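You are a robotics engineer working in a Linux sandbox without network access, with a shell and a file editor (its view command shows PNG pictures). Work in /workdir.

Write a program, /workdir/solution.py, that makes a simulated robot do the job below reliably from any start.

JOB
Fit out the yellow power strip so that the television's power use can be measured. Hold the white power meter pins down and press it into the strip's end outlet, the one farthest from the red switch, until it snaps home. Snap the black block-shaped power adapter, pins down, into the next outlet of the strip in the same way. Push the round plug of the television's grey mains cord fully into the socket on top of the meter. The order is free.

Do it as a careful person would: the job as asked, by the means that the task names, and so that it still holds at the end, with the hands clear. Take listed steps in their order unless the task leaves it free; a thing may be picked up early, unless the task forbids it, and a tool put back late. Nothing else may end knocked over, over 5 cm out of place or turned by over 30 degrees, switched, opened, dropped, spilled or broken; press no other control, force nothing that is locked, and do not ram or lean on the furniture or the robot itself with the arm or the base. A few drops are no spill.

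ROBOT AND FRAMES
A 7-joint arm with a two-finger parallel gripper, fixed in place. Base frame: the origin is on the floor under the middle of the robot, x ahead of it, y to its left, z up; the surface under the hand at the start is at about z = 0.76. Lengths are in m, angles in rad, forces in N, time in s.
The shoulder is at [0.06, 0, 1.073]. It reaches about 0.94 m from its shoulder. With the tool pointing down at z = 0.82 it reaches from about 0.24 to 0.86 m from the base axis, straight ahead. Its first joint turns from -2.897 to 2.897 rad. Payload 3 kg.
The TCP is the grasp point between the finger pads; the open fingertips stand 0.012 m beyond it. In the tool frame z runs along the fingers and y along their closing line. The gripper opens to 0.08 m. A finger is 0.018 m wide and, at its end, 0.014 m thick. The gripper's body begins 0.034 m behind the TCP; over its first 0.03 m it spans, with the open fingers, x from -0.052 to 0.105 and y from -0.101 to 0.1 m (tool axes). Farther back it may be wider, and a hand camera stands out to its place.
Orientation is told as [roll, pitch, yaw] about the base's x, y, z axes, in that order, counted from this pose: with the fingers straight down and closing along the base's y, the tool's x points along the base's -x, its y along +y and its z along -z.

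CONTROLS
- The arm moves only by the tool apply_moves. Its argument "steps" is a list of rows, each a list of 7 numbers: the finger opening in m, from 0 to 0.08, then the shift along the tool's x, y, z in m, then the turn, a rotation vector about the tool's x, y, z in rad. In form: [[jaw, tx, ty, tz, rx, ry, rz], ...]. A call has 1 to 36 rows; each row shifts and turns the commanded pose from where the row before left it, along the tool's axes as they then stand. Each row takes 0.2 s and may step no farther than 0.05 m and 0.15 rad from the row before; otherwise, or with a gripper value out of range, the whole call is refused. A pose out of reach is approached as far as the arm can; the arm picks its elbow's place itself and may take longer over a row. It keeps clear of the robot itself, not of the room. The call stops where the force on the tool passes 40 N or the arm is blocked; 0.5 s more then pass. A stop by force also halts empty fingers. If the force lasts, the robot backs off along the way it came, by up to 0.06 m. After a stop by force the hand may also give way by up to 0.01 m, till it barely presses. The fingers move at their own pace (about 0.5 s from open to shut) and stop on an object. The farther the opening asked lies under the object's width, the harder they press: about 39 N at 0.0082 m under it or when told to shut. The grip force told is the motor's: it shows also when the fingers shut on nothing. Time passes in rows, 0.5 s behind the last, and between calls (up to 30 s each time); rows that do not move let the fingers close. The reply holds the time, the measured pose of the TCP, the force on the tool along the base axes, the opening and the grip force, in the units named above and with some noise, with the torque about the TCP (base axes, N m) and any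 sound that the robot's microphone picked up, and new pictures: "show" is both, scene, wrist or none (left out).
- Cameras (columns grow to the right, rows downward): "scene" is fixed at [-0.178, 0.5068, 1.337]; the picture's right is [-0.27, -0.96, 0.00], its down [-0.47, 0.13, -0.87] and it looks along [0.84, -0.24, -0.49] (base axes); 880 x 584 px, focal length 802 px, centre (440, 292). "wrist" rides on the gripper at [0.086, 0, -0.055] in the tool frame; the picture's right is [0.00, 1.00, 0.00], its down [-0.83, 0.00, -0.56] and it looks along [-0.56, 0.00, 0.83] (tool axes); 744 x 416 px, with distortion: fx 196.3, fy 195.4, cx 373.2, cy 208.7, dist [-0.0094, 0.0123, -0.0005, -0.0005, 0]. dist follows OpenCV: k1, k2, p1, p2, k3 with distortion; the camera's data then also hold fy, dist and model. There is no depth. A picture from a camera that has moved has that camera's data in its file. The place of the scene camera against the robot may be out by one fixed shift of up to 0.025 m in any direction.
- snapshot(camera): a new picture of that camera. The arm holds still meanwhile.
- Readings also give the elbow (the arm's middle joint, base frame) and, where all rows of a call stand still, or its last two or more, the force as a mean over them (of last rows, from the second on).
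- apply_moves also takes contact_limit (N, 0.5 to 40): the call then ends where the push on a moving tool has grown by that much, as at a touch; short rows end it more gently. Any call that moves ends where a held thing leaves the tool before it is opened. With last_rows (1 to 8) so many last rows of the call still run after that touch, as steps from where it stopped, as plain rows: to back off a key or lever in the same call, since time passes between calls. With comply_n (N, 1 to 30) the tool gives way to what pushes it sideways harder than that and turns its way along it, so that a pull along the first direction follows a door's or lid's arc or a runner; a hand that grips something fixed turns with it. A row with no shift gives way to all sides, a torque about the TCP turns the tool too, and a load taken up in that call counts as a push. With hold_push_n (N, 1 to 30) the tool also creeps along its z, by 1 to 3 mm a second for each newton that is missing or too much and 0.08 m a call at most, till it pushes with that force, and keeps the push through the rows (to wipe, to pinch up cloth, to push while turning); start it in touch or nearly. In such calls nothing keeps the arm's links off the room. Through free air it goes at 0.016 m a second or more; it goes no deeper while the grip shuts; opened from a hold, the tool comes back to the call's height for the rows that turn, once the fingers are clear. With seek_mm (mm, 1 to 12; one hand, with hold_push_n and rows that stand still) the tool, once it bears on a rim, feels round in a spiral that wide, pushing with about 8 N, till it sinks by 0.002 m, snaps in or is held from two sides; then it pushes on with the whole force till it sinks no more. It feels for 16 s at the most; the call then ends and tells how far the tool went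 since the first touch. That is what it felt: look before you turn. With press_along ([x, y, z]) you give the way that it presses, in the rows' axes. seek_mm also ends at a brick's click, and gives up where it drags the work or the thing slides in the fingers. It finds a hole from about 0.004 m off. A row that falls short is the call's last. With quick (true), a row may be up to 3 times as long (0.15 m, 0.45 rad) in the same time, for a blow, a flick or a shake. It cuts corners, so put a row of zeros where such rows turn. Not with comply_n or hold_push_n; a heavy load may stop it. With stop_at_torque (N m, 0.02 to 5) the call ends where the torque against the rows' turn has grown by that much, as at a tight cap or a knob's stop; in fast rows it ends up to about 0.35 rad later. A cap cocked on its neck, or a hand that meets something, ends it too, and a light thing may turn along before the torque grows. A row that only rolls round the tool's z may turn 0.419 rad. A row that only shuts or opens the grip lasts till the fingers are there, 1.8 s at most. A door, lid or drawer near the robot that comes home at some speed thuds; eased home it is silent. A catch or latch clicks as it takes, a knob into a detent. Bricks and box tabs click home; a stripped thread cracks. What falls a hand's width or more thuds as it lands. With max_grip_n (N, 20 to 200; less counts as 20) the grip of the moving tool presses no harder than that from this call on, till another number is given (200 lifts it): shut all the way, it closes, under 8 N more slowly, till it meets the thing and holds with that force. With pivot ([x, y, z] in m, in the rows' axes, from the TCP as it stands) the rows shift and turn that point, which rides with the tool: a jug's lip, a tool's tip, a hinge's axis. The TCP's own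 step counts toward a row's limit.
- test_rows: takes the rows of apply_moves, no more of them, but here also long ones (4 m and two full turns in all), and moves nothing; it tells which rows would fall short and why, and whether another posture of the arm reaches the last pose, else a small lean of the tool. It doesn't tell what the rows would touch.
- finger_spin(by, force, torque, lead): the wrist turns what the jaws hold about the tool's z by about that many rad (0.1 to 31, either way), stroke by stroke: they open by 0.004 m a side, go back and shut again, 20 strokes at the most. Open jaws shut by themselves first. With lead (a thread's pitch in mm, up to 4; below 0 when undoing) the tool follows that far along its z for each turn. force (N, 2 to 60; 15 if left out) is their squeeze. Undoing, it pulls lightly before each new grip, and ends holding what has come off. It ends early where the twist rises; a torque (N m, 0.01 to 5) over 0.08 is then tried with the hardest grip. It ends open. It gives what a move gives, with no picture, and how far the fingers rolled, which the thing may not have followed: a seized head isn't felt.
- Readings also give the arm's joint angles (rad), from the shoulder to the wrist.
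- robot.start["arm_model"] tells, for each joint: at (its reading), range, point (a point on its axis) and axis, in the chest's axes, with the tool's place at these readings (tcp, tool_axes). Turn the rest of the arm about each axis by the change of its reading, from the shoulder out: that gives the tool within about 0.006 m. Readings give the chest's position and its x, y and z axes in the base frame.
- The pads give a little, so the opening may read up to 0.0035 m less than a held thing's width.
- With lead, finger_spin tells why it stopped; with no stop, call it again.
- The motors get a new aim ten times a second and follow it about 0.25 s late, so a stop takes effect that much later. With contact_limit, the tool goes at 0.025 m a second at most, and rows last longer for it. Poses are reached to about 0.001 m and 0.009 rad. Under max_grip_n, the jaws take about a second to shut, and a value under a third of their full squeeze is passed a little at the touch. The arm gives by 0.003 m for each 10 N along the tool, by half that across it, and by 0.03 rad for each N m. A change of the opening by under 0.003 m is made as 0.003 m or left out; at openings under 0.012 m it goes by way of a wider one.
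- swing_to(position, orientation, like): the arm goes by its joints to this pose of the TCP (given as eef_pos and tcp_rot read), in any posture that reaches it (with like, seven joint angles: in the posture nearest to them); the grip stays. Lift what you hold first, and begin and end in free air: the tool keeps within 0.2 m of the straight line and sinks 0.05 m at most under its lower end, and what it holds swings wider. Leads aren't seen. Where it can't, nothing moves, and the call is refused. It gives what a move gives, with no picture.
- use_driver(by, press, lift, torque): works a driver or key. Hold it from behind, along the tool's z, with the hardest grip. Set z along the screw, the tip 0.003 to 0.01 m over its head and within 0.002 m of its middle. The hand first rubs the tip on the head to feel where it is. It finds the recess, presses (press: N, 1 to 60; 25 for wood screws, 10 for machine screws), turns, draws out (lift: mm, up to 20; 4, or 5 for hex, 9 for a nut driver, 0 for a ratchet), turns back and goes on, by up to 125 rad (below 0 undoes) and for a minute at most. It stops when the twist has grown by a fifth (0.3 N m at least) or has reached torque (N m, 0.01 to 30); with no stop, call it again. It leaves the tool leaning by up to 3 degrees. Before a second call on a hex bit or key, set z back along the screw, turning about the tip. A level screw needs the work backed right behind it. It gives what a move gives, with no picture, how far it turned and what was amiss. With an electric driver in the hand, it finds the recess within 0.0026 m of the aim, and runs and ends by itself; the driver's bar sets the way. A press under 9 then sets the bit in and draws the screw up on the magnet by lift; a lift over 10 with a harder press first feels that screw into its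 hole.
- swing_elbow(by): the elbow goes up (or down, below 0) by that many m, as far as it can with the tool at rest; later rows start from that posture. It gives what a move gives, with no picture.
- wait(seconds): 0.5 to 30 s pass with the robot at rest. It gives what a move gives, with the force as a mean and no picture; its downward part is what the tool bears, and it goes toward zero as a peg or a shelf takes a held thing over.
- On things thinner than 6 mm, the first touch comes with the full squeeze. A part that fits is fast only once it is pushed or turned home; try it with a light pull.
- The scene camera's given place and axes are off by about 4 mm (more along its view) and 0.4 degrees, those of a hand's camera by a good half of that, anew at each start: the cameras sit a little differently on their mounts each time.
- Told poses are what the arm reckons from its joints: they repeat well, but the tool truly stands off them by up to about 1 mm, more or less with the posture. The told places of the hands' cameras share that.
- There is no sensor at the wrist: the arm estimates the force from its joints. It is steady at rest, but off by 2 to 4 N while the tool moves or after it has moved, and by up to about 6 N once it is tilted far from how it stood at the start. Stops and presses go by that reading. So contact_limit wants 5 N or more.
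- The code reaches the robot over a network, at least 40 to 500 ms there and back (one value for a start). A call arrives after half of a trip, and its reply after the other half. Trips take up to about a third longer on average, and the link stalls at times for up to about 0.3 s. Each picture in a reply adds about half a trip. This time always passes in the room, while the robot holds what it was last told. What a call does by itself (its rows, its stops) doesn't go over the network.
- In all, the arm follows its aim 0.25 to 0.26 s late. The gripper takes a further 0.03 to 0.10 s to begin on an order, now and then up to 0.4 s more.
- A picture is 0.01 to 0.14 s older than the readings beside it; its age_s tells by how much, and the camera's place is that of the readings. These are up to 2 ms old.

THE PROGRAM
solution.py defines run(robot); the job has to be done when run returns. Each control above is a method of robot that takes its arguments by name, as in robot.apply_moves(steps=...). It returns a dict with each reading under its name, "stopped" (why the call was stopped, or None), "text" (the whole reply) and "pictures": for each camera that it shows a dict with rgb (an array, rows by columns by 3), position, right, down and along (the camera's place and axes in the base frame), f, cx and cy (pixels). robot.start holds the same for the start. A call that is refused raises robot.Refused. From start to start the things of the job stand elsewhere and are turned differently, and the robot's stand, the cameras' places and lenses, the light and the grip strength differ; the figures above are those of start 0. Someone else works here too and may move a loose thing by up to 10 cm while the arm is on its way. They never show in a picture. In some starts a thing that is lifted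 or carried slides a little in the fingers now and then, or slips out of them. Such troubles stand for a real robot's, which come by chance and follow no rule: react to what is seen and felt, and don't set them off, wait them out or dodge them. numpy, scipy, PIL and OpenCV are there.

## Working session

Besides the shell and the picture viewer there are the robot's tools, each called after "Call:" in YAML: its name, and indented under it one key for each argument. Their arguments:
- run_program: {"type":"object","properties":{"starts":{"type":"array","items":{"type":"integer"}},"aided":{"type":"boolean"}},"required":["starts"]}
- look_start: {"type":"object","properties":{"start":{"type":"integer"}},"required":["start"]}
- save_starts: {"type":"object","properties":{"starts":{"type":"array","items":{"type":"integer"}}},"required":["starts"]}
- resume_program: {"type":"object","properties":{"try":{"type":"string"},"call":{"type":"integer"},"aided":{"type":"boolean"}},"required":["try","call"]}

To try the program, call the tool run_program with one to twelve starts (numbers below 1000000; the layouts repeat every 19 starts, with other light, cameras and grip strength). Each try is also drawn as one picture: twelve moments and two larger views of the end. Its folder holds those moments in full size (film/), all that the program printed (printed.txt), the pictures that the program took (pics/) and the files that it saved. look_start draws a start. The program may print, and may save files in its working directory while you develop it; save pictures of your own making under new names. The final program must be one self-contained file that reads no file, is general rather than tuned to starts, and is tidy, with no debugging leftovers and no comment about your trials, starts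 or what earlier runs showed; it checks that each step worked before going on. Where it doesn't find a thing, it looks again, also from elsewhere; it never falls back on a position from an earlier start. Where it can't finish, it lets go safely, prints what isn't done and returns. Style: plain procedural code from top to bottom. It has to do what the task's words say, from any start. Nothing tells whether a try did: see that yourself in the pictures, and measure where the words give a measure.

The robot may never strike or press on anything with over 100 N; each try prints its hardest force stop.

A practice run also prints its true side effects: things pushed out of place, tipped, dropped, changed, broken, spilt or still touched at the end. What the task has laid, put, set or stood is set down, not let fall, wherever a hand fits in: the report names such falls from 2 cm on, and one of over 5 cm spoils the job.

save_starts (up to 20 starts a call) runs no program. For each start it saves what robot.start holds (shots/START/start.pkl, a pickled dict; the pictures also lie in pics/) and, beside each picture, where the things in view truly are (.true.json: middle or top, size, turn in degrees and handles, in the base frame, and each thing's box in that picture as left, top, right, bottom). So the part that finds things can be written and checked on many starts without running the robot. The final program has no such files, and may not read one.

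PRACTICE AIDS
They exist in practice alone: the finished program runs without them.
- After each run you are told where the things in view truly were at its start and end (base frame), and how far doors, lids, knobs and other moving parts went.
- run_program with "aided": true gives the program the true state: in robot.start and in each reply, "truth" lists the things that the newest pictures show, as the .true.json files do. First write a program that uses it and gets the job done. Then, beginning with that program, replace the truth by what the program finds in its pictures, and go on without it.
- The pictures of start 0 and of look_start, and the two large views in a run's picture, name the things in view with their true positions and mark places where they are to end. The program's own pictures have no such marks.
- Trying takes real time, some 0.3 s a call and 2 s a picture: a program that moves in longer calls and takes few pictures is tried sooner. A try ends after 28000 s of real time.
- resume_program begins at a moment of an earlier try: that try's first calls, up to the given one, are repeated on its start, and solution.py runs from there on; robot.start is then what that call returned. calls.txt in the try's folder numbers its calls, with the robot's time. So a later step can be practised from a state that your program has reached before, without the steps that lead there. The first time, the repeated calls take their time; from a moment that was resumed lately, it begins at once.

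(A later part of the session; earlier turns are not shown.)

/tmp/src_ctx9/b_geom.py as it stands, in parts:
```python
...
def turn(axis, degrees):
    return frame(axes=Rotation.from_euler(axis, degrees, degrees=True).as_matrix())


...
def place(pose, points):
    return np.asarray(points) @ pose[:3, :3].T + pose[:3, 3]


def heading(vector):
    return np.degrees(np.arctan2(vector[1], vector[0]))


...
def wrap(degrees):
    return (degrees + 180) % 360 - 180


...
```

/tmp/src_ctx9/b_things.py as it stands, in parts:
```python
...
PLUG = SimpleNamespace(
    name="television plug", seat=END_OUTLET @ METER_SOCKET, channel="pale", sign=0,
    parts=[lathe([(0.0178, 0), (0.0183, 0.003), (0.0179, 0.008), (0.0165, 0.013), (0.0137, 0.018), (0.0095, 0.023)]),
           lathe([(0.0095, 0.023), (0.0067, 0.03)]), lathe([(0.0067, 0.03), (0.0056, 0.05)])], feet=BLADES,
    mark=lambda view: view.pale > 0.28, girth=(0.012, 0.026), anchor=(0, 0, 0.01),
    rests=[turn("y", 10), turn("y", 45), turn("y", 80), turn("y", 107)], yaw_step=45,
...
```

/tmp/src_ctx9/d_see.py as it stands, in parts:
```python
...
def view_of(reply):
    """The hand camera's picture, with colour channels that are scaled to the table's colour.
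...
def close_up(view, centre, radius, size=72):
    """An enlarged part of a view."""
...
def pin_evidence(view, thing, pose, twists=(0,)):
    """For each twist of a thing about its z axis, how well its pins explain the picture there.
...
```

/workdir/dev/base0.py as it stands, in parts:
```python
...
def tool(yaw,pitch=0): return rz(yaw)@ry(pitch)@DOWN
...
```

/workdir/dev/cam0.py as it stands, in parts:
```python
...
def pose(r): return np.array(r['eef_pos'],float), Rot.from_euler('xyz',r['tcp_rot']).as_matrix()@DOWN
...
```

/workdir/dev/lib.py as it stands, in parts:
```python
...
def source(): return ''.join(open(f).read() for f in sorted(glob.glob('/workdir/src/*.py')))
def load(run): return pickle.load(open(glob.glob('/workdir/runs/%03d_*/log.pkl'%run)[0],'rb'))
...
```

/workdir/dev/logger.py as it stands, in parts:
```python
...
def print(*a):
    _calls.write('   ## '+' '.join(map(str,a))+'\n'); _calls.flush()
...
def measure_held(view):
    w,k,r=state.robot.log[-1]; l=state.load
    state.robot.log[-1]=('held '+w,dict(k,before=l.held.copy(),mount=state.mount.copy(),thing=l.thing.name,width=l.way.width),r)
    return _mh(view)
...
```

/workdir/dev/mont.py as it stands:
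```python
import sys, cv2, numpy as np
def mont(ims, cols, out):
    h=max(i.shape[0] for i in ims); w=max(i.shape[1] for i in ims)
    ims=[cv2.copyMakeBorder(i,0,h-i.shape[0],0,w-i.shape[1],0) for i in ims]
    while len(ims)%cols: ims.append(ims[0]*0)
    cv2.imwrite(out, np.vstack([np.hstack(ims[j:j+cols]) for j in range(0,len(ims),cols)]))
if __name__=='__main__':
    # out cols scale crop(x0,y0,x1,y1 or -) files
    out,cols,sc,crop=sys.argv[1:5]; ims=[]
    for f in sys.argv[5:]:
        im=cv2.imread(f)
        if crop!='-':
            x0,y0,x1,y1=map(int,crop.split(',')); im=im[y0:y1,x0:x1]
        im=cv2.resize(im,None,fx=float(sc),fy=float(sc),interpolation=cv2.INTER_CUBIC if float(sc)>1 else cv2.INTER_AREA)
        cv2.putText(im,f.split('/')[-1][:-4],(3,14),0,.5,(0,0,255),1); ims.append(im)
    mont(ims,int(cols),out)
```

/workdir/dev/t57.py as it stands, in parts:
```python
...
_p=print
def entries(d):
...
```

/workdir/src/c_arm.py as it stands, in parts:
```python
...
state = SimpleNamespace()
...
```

Call:
run_program:
  starts: [2017,2010]
  aided: true

```text
start 2017: the program ran to its end; ended at 795 s after 407 calls; force stops 0; side effects: none; picture: runs/052_start2017/film.png
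truly, at the start (base frame, m): second board outlet middle [0.493, 0.57, 0.794], turned -33.0 degrees; right board outlet middle [0.6, 0.5, 0.794], turned -33.0 degrees; television plug middle [0.774, 0.25, 0.793], turned 108.0 degrees; meter outlet middle [0.427, 0.337, 0.82], turned -52.0 degrees; power adapter middle [0.379, 0.506, 0.791], turned -45.0 degrees; meter mode key middle [0.402, 0.4, 0.804], slid to -0.0 (shut 0.0, open 0.001); meter reset key middle [0.416, 0.382, 0.81], slid to -0.0 (shut 0.0, open 0.001); power board switch middle [0.347, 0.664, 0.796], turned to 12.0 degrees (shut -12.0, open 12.0); power meter middle [0.409, 0.359, 0.782], turned -52.0 degrees; power board middle [0.478, 0.579, 0.777], turned -33.0 degrees
truly, at the end (base frame, m): television plug middle [0.605, 0.498, 0.858], turned -33.0 degrees; meter outlet middle [0.604, 0.498, 0.838], turned -33.0 degrees; meter reset key middle [0.579, 0.537, 0.84], slid to -0.0 (shut 0.0, open 0.001); meter mode key middle [0.559, 0.55, 0.84], slid to -0.0 (shut 0.0, open 0.001); power meter middle [0.574, 0.517, 0.809], turned -33.0 degrees; power adapter middle [0.493, 0.566, 0.811], turned -33.0 degrees; gamepad plug middle [0.756, 0.521, 0.791], turned -91.0 degrees; power board middle [0.48, 0.578, 0.777], turned -33.0 degrees; console power switch middle [0.862, 0.435, 0.832], slid to 0.012 (shut 0.0, open 0.012); gamepad cord middle [0.772, 0.595, 0.767]; console reset button middle [0.862, 0.403, 0.831], slid to -0.0 (shut 0.0, open 0.003); game cartridge middle [0.901, 0.474, 0.828], turned -91.0 degrees; sixteen-bit game console middle [0.891, 0.474, 0.794], turned -91.0 degrees; phono plug middle [0.718, 0.736, 0.765], turned -37.0 degrees; adapter cord middle [0.785,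 0.702, 0.771]; phono plug middle [0.731, 0.75, 0.765], turned -27.0 degrees
truly, parts that move: meter mode key slides from 0 (shut) to 1 (open) mm: -0 at the start, -0 to -0 on the way, -0 at the end; meter reset key slides from 0 (shut) to 1 (open) mm: -0 at the start, -0 to -0 on the way, -0 at the end; power board switch turns from -12 (shut) to 12 (open) degrees: 12 at the start, 12 to 12 on the way, 12 at the end; console power switch slides from 0 (shut) to 12 (open) mm: 12 at the start, 12 to 12 on the way, 12 at the end; console reset button slides from 0 (shut) to 3 (open) mm: -0 at the start, -0 to -0 on the way, -0 at the end; television remote power key slides from 0 (shut) to 1 (open) mm: -0 at the start, -0 to -0 on the way, -0 at the end; television remote source key slides from 0 (shut) to 1 (open) mm: -0 at the start, -0 to -0 on the way, -0 at the end; television remote one key slides from 0 (shut) to 1 (open) mm: -0 at the start, -0 to -0 on the way, -0 at the end

start 2010: the program ran to its end; ended at 618 s after 330 calls; force stops 0; side effects: none; picture: runs/052_start2010/film.png
truly, at the start (base frame, m): second board outlet middle [0.493, 0.499, 0.794], turned -33.0 degrees; right board outlet middle [0.6, 0.43, 0.794], turned -33.0 degrees; television plug middle [0.456, 0.128, 0.793], turned 58.0 degrees; meter outlet middle [0.427, 0.266, 0.82], turned -52.0 degrees; power adapter middle [0.379, 0.436, 0.791], turned -45.0 degrees; meter mode key middle [0.402, 0.329, 0.804], slid to -0.0 (shut 0.0, open 0.001); power board switch middle [0.347, 0.593, 0.796], turned to 12.0 degrees (shut -12.0, open 12.0); meter reset key middle [0.416, 0.311, 0.81], slid to -0.0 (shut 0.0, open 0.001); power meter middle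 [0.409, 0.288, 0.782], turned -52.0 degrees; power board middle [0.479, 0.509, 0.777], turned -33.0 degrees
truly, at the end (base frame, m): television plug middle [0.601, 0.426, 0.857], turned -34.0 degrees; meter outlet middle [0.601, 0.426, 0.838], turned -34.0 degrees; meter reset key middle [0.576, 0.466, 0.84], slid to -0.0 (shut 0.0, open 0.001); meter mode key middle [0.556, 0.479, 0.84], slid to -0.0 (shut 0.0, open 0.001); power meter middle [0.571, 0.446, 0.809], turned -34.0 degrees; power adapter middle [0.49, 0.495, 0.811], turned -33.0 degrees; gamepad plug middle [0.756, 0.451, 0.791], turned -91.0 degrees; power board middle [0.478, 0.507, 0.777], turned -33.0 degrees; console power switch middle [0.862, 0.364, 0.832], slid to 0.012 (shut 0.0, open 0.012); gamepad cord middle [0.772, 0.524, 0.767]; console reset button middle [0.862, 0.332, 0.831], slid to -0.0 (shut 0.0, open 0.003); game cartridge middle [0.901, 0.403, 0.828], turned -91.0 degrees; sixteen-bit game console middle [0.891, 0.403, 0.794], turned -91.0 degrees; phono plug middle [0.718, 0.665, 0.765], turned -37.0 degrees; adapter cord middle [0.784, 0.632, 0.771]; power board switch middle [0.347, 0.592, 0.796], turned to 12.0 degrees (shut -12.0, open 12.0)
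truly, parts that move: meter mode key slides from 0 (shut) to 1 (open) mm: -0 at the start, -0 to -0 on the way, -0 at the end; power board switch turns from -12 (shut) to 12 (open) degrees: 12 at the start, 12 to 12 on the way, 12 at the end; meter reset key slides from 0 (shut) to 1 (open) mm: -0 at the start, -0 to -0 on the way, -0 at the end; universal remote mute key slides from 0 (shut) to 1 (open) mm: -0 at the start, -0 to -0 on the way, -0 at the end; universal remote louder key slides from 0 (shut) to 1 (open) mm: -0 at the start, -0 to -0 on the way, -0 at the end; universal remote menu key slides from 0 (shut) to 1 (open) mm: -0 at the start, -0 to -0 on the way, -0 at the end; universal remote down key slides from 0 (shut) to 1 (open) mm: -0 at the start, -0 to -0 on the way, -0 at the end; universal remote right key slides from 0 (shut) to 1 (open) mm: -0 at the start, -0 to -0 on the way, -0 at the end
```

```bash
cd /workdir; grep "##" runs/052_start2017/moves.txt | awk '/twist/{p=1} p' | grep -v "transport\|socket \|unmoved\|rise\|touch" | cut -c1-140 | head -70
```

```text
   ## twist 5 0.47 2.83 0.65 yaw 108
   ##   truth plug: dyaw -0 tilt 0/2 d [-2. -0. -3.]
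   ## take television plug yaw 158.0 lean 2 theta 0 crowd 2
   ## held 0.83 [-0.  -0.1  0.   1.4 -3.6  0.2]
   ##   truth plug: dyaw -1 tilt 1/4 d [-1. -1. -2.]
   ## held 0.77 [-0.1  0.  -0.1 -0.7 -0.2  0.2]
   ##   truth plug: dyaw -2 tilt 2/4 d [-1. -1. -3.]
   ## Starting afresh: the television plug is not between the fingers.
   ## While putting it back: the television plug is not between the fingers.
   ## depth [177.3 -81.8 -41.1   1.5  -1.2  65.8]
   ## inspect television plug 0.78 [0.696 0.289 0.786] 3 0.001
   ## depth [ 189.9 -123.8  -63.     3.3   -2.9  119.1]
   ## inspect television plug 0.74 [0.696 0.289 0.785] 4 -0.0
   ## depth [ 189.9 -123.8  -63.     3.3   -2.9  119.1]
   ## twist 6 0.43 1.86 0.69 yaw 58
   ##   truth plug: dyaw -4 tilt 4/3 d [-1. -1. -1.]
   ## take television plug yaw 38.0 lean 3 theta 0 crowd 0
   ## held 0.84 [0.  0.1 0.1 0.1 0.6 0.3]
   ##   truth plug: dyaw -5 tilt 3/2 d [-2. -0. -2.]
   ## held 0.84 [-0.   0.1 -0.1 -1.6 -0.7  0.4]
   ##   truth plug: dyaw -4 tilt 6/1 d [-1. -1. -1.]
   ## held 0.79 [ 0.1  0.  -0.   0.2 -0.  -0.2]
   ##   truth plug: dyaw -5 tilt 5/1 d [-1. -0. -2.]
   ## held 0.82 [ 0.1  0.1  0.1  0.3 -0.7 -0.1]
   ##   truth plug: dyaw -5 tilt 5/1 d [-1.  0. -1.]
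   ## held 0.76 [ 0.   0.1  0.1 -0.3 -1.   0.6]
   ##   truth plug: dyaw -4 tilt 4/1 d [-2.  0. -1.]
   ## seek [ 1.7 -1.   7.9 -0.1 -0.7 -3. ]  it sank and bears again, or is held from t
   ## press 32  2.5 [-5.4, -2.9, 29.9]
   ## press 35 snap 1.6 [-1.9, -0.8, 3.8]
   ## still adapter 0.78 -1.0
   ## still power meter 0.97 1.6
   ## depth [ 0.8  1.3  0.8  1.8  0.4 -3.4]
   ## depth [ 0.8  1.3  0.8  1.8  0.4 -3.4]
   ## The adapter is plugged in.
   ## The power meter is plugged in.
   ## The television plug is plugged in.
```

```bash
cd /workdir/runs/051_start2010/pics; F=$(ls *_wrist.png | sort -n | awk -F_ '$1>=50 && $1<=175'); echo $F | wc -w;  F=$(echo $F | tr ' ' '\n' | head -24); python3 /workdir/dev/mont.py /workdir/v/a.png 6 0.5 170,40,580,380 $F
```

```text
30
```

View /workdir/v/a.png

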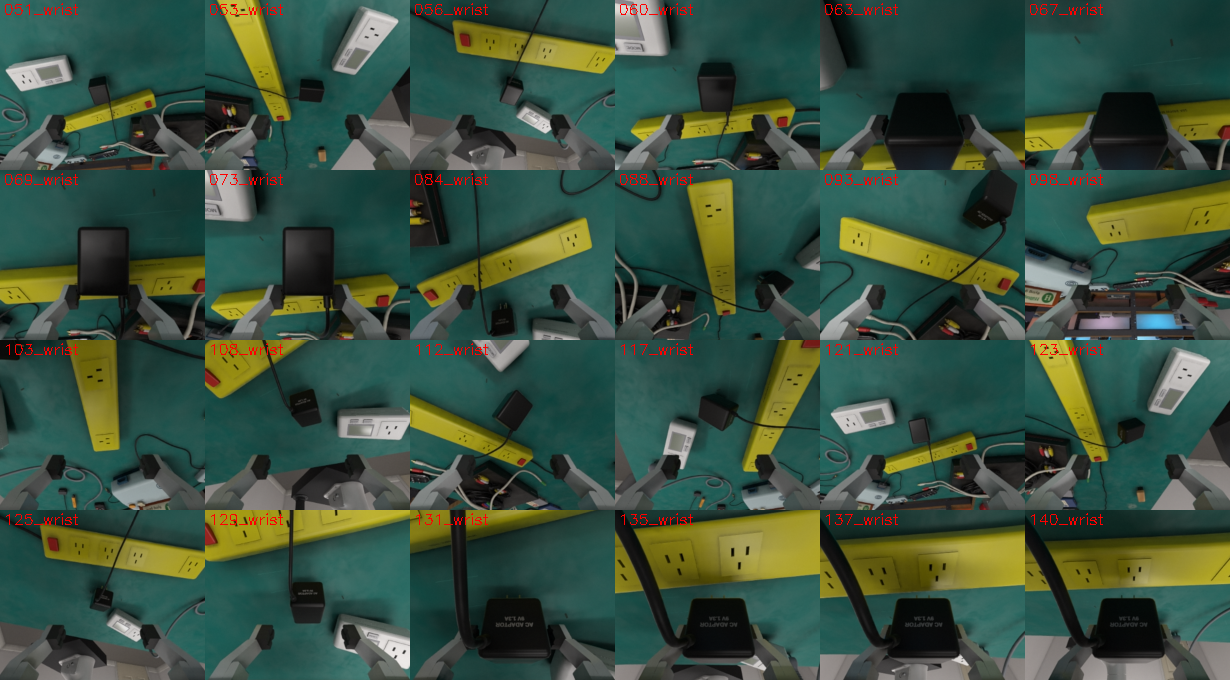

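```bash
cd /workdir/runs/; ls 051_start2010/film 050_start2000/film | tr '\n' ' '; python3 -c "
import cv2,glob
print(cv2.imread(sorted(glob.glob('050_start2000/film/*.png'))[0]).shape)"; python3 /workdir/dev/mont.py /workdir/v/a.png 4 0.9 330,60,690,360 $(ls 050_start2000/film/*.png | head -8)
```

```text
050_start2000/film: 00_0s.png 01_40s.png 02_72s.png 03_110s.png 04_137s.png 05_190s.png 06_238s.png 07_332s.png 08_427s.png 09_592s.png 10_695s.png 11_789s.png  051_start2010/film: 00_0s.png 01_36s.png 02_65s.png 03_103s.png 04_130s.png 05_184s.png 06_230s.png 07_324s.png 08_400s.png 09_553s.png 10_648s.png 11_718s.png (400, 640, 3)
```

View /workdir/v/a.png

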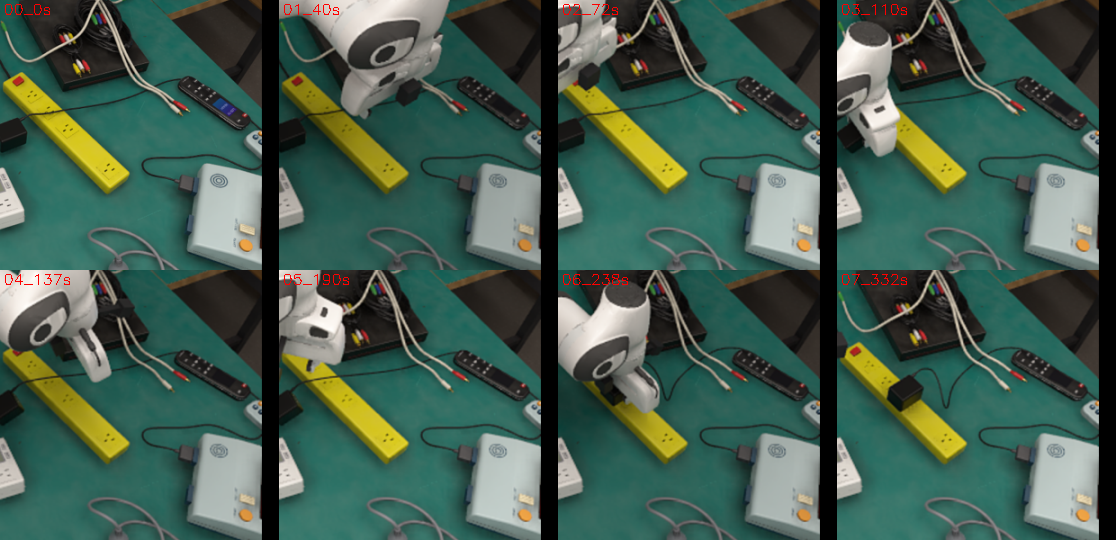

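```bash
cd /workdir/runs/051_start2017/pics; cat > /tmp/lst.py <<'EOF'
import json,glob,numpy as np,sys
fs=sorted(glob.glob('*_wrist.json'),key=lambda f:int(f.split('_')[0]))
print(json.load(open(fs[5])).keys())
out=[]
for f in fs:
    i=int(f.split('_')[0])
    if 437<=i<=1130:
        j=json.load(open(f)); p=np.array(j['position']); 
        out.append('%d:%d'%(i,(p[2]-0.76)*100))
print(' '.join(out))
EOF
python3 /tmp/lst.py
```

```text
dict_keys(['position', 'right', 'down', 'along', 'f', 'cx', 'cy', 'fy', 'dist', 'model', 'age_s'])
437:12 456:27 461:24 465:26 469:21 473:24 477:20 481:20 486:20 489:40 492:19 496:19 500:19 503:30 505:30 507:30 512:5 518:11 523:10 529:27 533:24 537:26 542:21 546:24 550:19 554:19 558:19 561:30 563:30 565:30 570:5 576:12 581:10 587:27 591:24 595:26 599:21 604:24 608:19 612:19 616:19 619:30 621:30 623:30 626:9 628:2 634:27 638:24 642:26 646:21 650:24 654:19 658:19 662:19 665:30 667:30 670:30 673:9 675:2 683:27 687:24 691:26 695:21 699:24 703:22 708:22 712:22 715:30 717:30 719:30 723:4 729:11 735:11 742:10 748:10 753:20 755:13 758:14 760:13 762:13 764:11 766:12 768:13 770:13 772:18 775:19 777:18 779:18 790:18 792:19 794:20 796:20 812:27 816:24 820:26 824:21 828:24 832:25 836:25 840:25 843:40 846:19 850:19 855:19 859:21 863:21 867:21 871:26 875:26 879:26 882:40 885:19 889:19 894:19 897:40 900:20 904:20 908:20 912:20 916:20 920:20 923:40 926:19 931:19 935:19 939:20 943:20 947:20 950:40 953:20 957:20 961:20 965:20 969:20 973:20 979:27 983:24 987:26 991:21 995:24 999:25 1003:25 1007:25 1011:20 1015:20 1019:20 1023:40 1026:19 1030:19 1034:19 1038:20 1042:20 1046:20 1049:40 1052:20 1056:20 1060:20 1063:40 1066:19 1071:19 1075:19 1079:20 1083:20 1087:20 1090:40 1093:19 1097:19 1101:19 1105:19 1109:19 1113:19 1116:40 1120:20 1124:20 1128:20
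```

```bash
cd /workdir/runs/051_start2017/pics; python3 /workdir/dev/mont.py /workdir/v/a.png 6 0.68 220,70,530,370 $(for i in 492 496 518 523 550 576 581 608 626 628 654 673 675 703 753 755 758 762 766 770 777 790 796 836; do echo ${i}_wrist.png; done)
```

```text
(no output)
```

View /workdir/v/a.png

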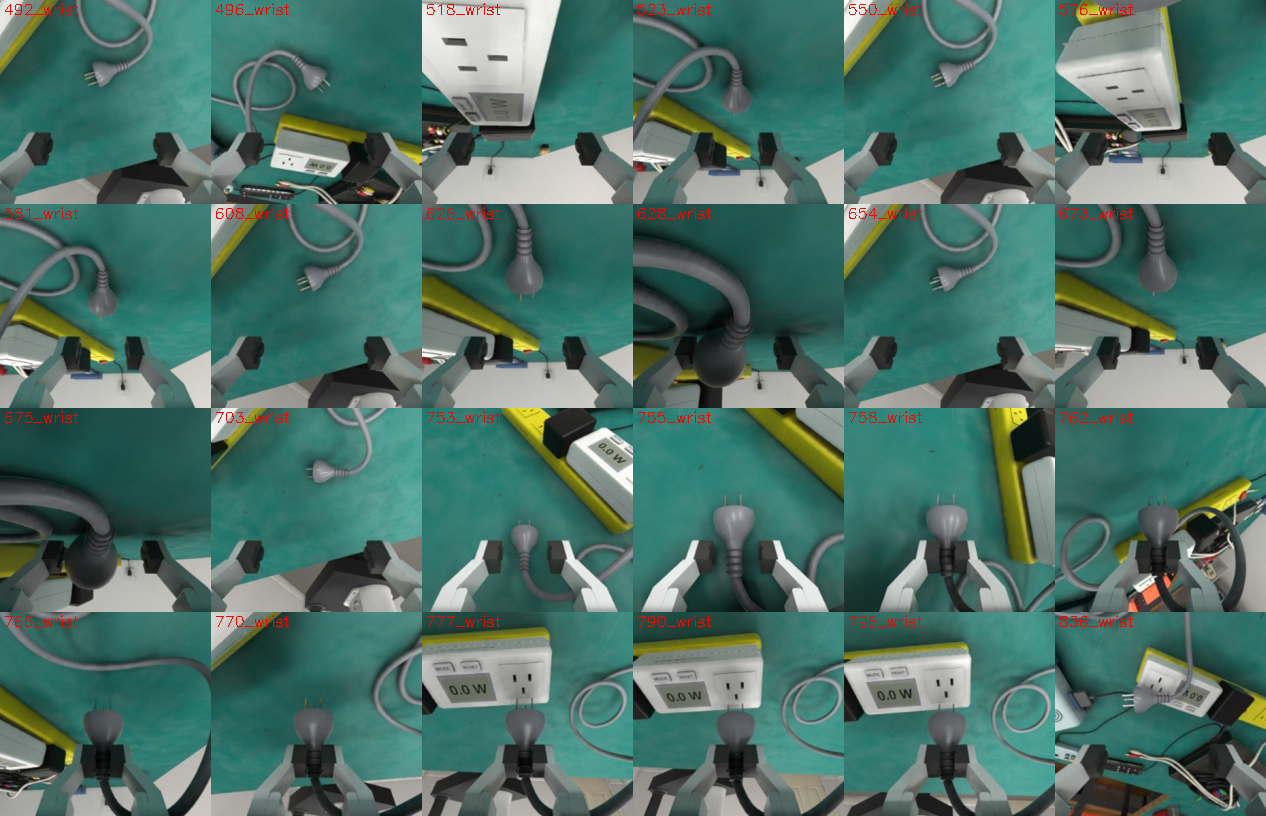

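```bash
cd /workdir/dev; cat lib.py | head -40; cat t57.py | head -30; ls ../runs | grep -c . ; du -sh ../runs; df -h /workdir | tail -1
```

```text
import sys, pickle, glob, os, time
sys.path.insert(0,'/workdir/dev')
from mont import mont
import numpy as np
np.set_printoptions(precision=4, suppress=True, linewidth=170)
def source(): return ''.join(open(f).read() for f in sorted(glob.glob('/workdir/src/*.py')))
def load(run): return pickle.load(open(glob.glob('/workdir/runs/%03d_*/log.pkl'%run)[0],'rb'))
def logs(run):
    return {int(d.split('start')[1]):pickle.load(open(d+'/log.pkl','rb')) for d in sorted(glob.glob('/workdir/runs/%03d_*'%run)) if os.path.exists(d+'/log.pkl')}
def shots(L,tag=''): return [r for w,k,r in L if tag in w and 'wrist' in r.get('pictures',{})]
def truth(L,name):
    for _,_,r in L:
        for x in r.get('truth') or []:
            if x['name']==name: return x
# chained in-hand plug fits against truth
from lib import *
from multiprocessing import Pool
exec(source()); 
if len(sys.argv)>1 and sys.argv[1]!='-': exec(open(sys.argv[1]).read())
_p=print
def entries(d):
    f='/tmp/plugheld_%s.pkl'%os.path.basename(d)
    if not os.path.exists(f):
        L=pickle.load(open(d+'/log.pkl','rb')); E=[]; fresh=True
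        for i,(w,k,r) in enumerate(L):
            if 'set_jaw<take' in w or 'swing_upright' in w: fresh=True
            if w.startswith('held') and k.get('thing')=='television plug':
                t=[x for x in r.get('truth') or [] if x['name']=='television plug']
                if t: E.append((i,k,r,t[0],fresh)); fresh=False
        pickle.dump(E,open(f,'wb'))
    return pickle.load(open(f,'rb'))
def one(d):
    global print
    R=[]; out=[]; print=lambda *a:out.append(a)
    for i,k,r,t,fresh in entries(d):
        state.mount=k['mount']; view=view_of(r)
        if fresh: state.load=SimpleNamespace(thing=PLUG,held=k['before'])
        ok=measure_held(view); pose=view.tool@state.load.held
        R.append((os.path.basename(d),i,out[-1][1],ok,norm(place(pose,(0,0,.017))-t['centre'])*1e3,tilt_of(pose)-t.get('tilt',0),out[-1][2][4]))
    return R
D=[d for d in sorted(glob.glob('/workdir/runs/0*')) if int(os.path.basename(d)[:3])>=28 and os.path.exists(d+'/log.pkl')]
R=sum(Pool(2).map(one,D,1),[])
A=np.array([x[2:] for x in R],float)
_p(len(A),'notok',(A[:,1]==0).sum(),'share',np.percentile(A[:,0],[1,10,50]).round(2),'pos',np.percentile(A[:,2],[50,90,97,99]).round(1),'tilt',np.percentile(abs(A[:,3]),[50,90,97,99]).round(1))
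161
15G	../runs
/dev/vda        252G   21G   61G  25% /
```

```bash
cd /workdir/dev; cat > t61.py <<'EOF'
# in-hand twist by pin evidence against truth
from lib import *
from multiprocessing import Pool
exec(source()); _p=print; print=lambda *a:None
src=open('t57.py').read(); exec(src[src.index('def entries'):src.index('def one')])
TW=np.arange(-180,180,4)
def one(d):
    R=[]; g=0
    for i,k,r,t,fresh in entries(d):
        state.mount=k['mount']; view=view_of(r); g+=fresh
        if fresh: state.load=SimpleNamespace(thing=PLUG,held=k['before'])
        ok=measure_held(view); pose=view.tool@state.load.held
        if t.get('tilt',0)>25 or not ok: continue
        err=wrap(t['yaw']-heading(pose[:3,0]))
        true=pose@turn('z',err)
        ev=pin_evidence(view,PLUG,true,TW)
        eye=place(inv(true),(view.told@state.mount)[:3,3])
        cu=close_up(view,place(true,(0,0,-.008)),0.026,84).rgb
        R.append(dict(d=os.path.basename(d),i=i,g=g,err=err,ev=ev,ang=np.degrees(np.arctan2(norm(eye[:2]),eye[2])),side=heading(eye),cu=cu.clip(0,255).astype(np.uint8),z=pose[2,3]))
    return R
D=[d for d in sorted(glob.glob('/workdir/runs/0*')) if int(os.path.basename(d)[:3])>=44 and os.path.exists(d+'/log.pkl')]
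R=sum(Pool(2).map(one,D,1),[]); pickle.dump(R,open('/tmp/t61.pkl','wb'))
_p(len(D),len(R),np.percentile([r['ang'] for r in R],[5,25,50,75,95]))
ims=[]
for r in R[::max(1,len(R)//48)][:48]:
    im=cv2.resize(r['cu'][...,::-1],None,fx=1.25,fy=1.25,interpolation=cv2.INTER_CUBIC); cv2.putText(im,'%d %d'%(r['ang'],TW[r['ev'].argmax()]),(2,100),0,.4,(0,0,255)); ims.append(im)
mont(ims,12,'/workdir/v/a.png')
EOF
time python3 t61.py
```

```text
45 472 [36.3096 41.1209 43.0751 58.1381 67.298 ]
real	2m1.167s
user	3m51.806s
sys	0m2.566s
```

View /workdir/v/a.png

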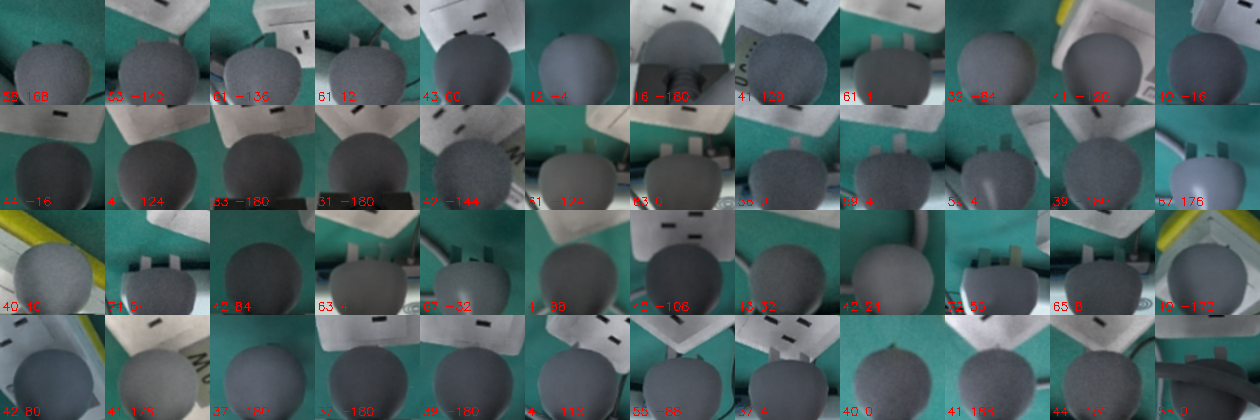

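```bash
cd /workdir/dev; cat > t62.py <<'EOF'
from lib import *
from scipy.ndimage import gaussian_filter1d
R=pickle.load(open('/tmp/t61.pkl','rb')); TW=np.arange(-180,180,4)
def est(ev,w):
    ev=gaussian_filter1d(ev,1,mode='wrap'); m=abs(TW)<=w; b=TW[m][ev[m].argmax()]
    return b, ev[m].max(), ev[m].max()-ev[m&(abs(TW-b)>20)].max()
for lo,hi in((45,52),(52,57),(57,62),(62,90)):
    E=np.array([est(r['ev'],60) for r in R if lo<r['ang']<=hi])
    print(lo,hi,len(E),'within6 %.2f within10 %.2f'%((abs(E[:,0])<=6).mean(),(abs(E[:,0])<=10).mean()),'peak',np.median(E[:,1]).round(2))
G={}
for r in R:
    if r['ang']>52: G.setdefault((r['d'],r['g']),[]).append(r)
for k,v in G.items():
    b=est(sum(r['ev'] for r in v),60); B=est(sum(r['ev'] for r in v),180)
    print(k[0][:3],k[0][9:],len(v),int(np.mean([r['ang'] for r in v])),'side',int(v[-1]['side']),'err',int(v[-1]['err']),'est',b[0],'lead %.2f'%b[2],'all',B[0], [int(est(r['ev'],60)[0]) for r in v][:12])
EOF
python3 t62.py
```

```text
45 52 16 within6 0.12 within10 0.19 peak 0.15
52 57 39 within6 0.51 within10 0.62 peak 0.26
57 62 69 within6 0.64 within10 0.75 peak 0.64
62 90 67 within6 0.40 within10 0.64 peak 0.98
044 133 23 57 side 171 err 38 est 0 lead 1.48 all 0 [32, 32, -28, 12, -24, -20, -16, 4, 4, 48, -44, 8]
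044 133 8 61 side -138 err 1 est 12 lead 2.50 all 12 [12, 8, 12, 12, 12, 4, 8, 8]
044 139 8 61 side -157 err -1 est 4 lead 5.30 all 4 [4, 8, 4, 4, 4, 0, -4, 0]
044 140 7 66 side -149 err 0 est 8 lead 3.07 all 8 [-32, 12, 8, 8, 4, 4, 4]
045 152 17 61 side -176 err 20 est 4 lead 8.74 all -128 [4, 4, 8, 4, 8, 8, 12, 0, 0, 4, 0, 0]
045 158 27 58 side 172 err 30 est 0 lead 8.76 all 0 [4, 0, 0, 4, 4, 0, 44, 0, 44, 0, 0, 4]
046 114 6 66 side -156 err -1 est 12 lead 1.22 all -124 [-8, 16, 12, 12, 12, 44]
046 114 6 68 side -137 err -2 est 4 lead 1.42 all 4 [-4, 4, 0, -32, 12, 60]
046 133 10 67 side -162 err -1 est 0 lead 0.16 all 0 [48, 8, -20, -8, -16, 52, 0, 8, -4, 24]
046 152 6 63 side -149 err -1 est 4 lead 4.79 all 4 [-4, 4, 4, 4, 0, 4]
046 158 7 68 side -155 err -2 est 4 lead 3.37 all 4 [12, 0, -12, 0, 4, 8, 12]
047 1900 6 66 side -151 err 1 est 8 lead 1.92 all 8 [-28, 48, 8, 12, 4, 4]
047 1906 5 70 side -159 err 2 est 0 lead 2.05 all 0 [4, 60, -12, -8, 4]
047 1907 6 65 side -146 err -3 est 8 lead 2.17 all 8 [16, 8, 8, 8, 8, 8]
048 1913 19 56 side -148 err 15 est 4 lead 3.34 all 4 [4, 4, 4, 12, 12, 8, 8, 8, 8, 56, 4, 8]
048 1916 7 57 side -174 err -3 est 0 lead 4.59 all 0 [-12, 0, 0, 0, 0, -4, 0]
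048 1917 7 55 side 160 err -2 est 4 lead 3.25 all 4 [4, 4, 4, 4, 4, 4, -28]
```

```bash
cd /workdir; cat > solution.py <<'EOF'
def run(robot):
    r = robot.apply_moves(steps=[[0.0,0,0,0,0,0,0]], show="both")
    print(r["tcp_rot"], r["opening"], [(x["name"], x.get("yaw"), x.get("tilt"), x["centre"]) for x in r["truth"] if x["name"] in ("television plug", "power meter")])
EOF
sed -n 254,262p runs/051_start2017/calls.txt | tr '\n' ';'
```

```text
254 500.7 s apply_moves;255 501.7 s apply_moves;256 504.3 s apply_moves;257 505.4 s apply_moves;258 506.3 s apply_moves;259 508.0 s apply_moves;260 525.5 s apply_moves;261 526.4 s apply_moves;262 527.4 s apply_moves;
```

Call:
resume_program:
  try: "051_start2017"
  call: 257
  aided: true

```text
start 2017: the program ran to its end; ended at 507 s after 1 calls; force stops 0; side effects: tv plug is still touched; tv cord is still touched; picture: runs/053_start2017/film.png
truly, at the start (base frame, m): second board outlet middle [0.493, 0.57, 0.794], turned -33.0 degrees; right board outlet middle [0.6, 0.5, 0.794], turned -33.0 degrees; television plug middle [0.774, 0.25, 0.793], turned 108.0 degrees; meter outlet middle [0.427, 0.337, 0.82], turned -52.0 degrees; power adapter middle [0.379, 0.506, 0.791], turned -45.0 degrees; meter mode key middle [0.402, 0.4, 0.804], slid to -0.0 (shut 0.0, open 0.001); meter reset key middle [0.416, 0.382, 0.81], slid to -0.0 (shut 0.0, open 0.001); power board switch middle [0.347, 0.664, 0.796], turned to 12.0 degrees (shut -12.0, open 12.0); power meter middle [0.409, 0.359, 0.782], turned -52.0 degrees; power board middle [0.478, 0.579, 0.777], turned -33.0 degrees
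truly, at the end (base frame, m): television plug middle [0.602, 0.497, 0.876], turned 16.0 degrees; meter outlet middle [0.604, 0.498, 0.838], turned -33.0 degrees; meter reset key middle [0.578, 0.537, 0.84], slid to -0.0 (shut 0.0, open 0.001); meter mode key middle [0.558, 0.551, 0.84], slid to -0.0 (shut 0.0, open 0.001); power meter middle [0.573, 0.518, 0.809], turned -33.0 degrees; power adapter middle [0.492, 0.566, 0.811], turned -33.0 degrees; gamepad plug middle [0.756, 0.521, 0.791], turned -91.0 degrees; power board middle [0.48, 0.578, 0.777], turned -33.0 degrees; gamepad cord middle [0.772, 0.595, 0.767]; console power switch middle [0.862, 0.435, 0.832], slid to 0.012 (shut 0.0, open 0.012); console reset button middle [0.862, 0.403, 0.831], slid to -0.0 (shut 0.0, open 0.003); phono plug middle [0.718, 0.736, 0.765], turned -37.0 degrees; game cartridge middle [0.901, 0.474, 0.828], turned -91.0 degrees; adapter cord middle [0.785, 0.702, 0.771]; sixteen-bit game console middle [0.891, 0.474, 0.794], turned -91.0 degrees; phono plug middle [0.731, 0.75, 0.765], turned -27.0 degrees
truly, parts that move: meter mode key slides from 0 (shut) to 1 (open) mm: -0 at the start, -0 to -0 on the way, -0 at the end; meter reset key slides from 0 (shut) to 1 (open) mm: -0 at the start, -0 to -0 on the way, -0 at the end; power board switch turns from -12 (shut) to 12 (open) degrees: 12 at the start, 12 to 12 on the way, 12 at the end; console power switch slides from 0 (shut) to 12 (open) mm: 12 at the start, 12 to 12 on the way, 12 at the end; console reset button slides from 0 (shut) to 3 (open) mm: -0 at the start, -0 to -0 on the way, -0 at the end
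[0.005, -0.176, -0.185] 0.0095 [('television plug', 16.0, 8, [0.602, 0.497, 0.876]), ('power meter', -33.0, 0, [0.573, 0.518, 0.809])]
```

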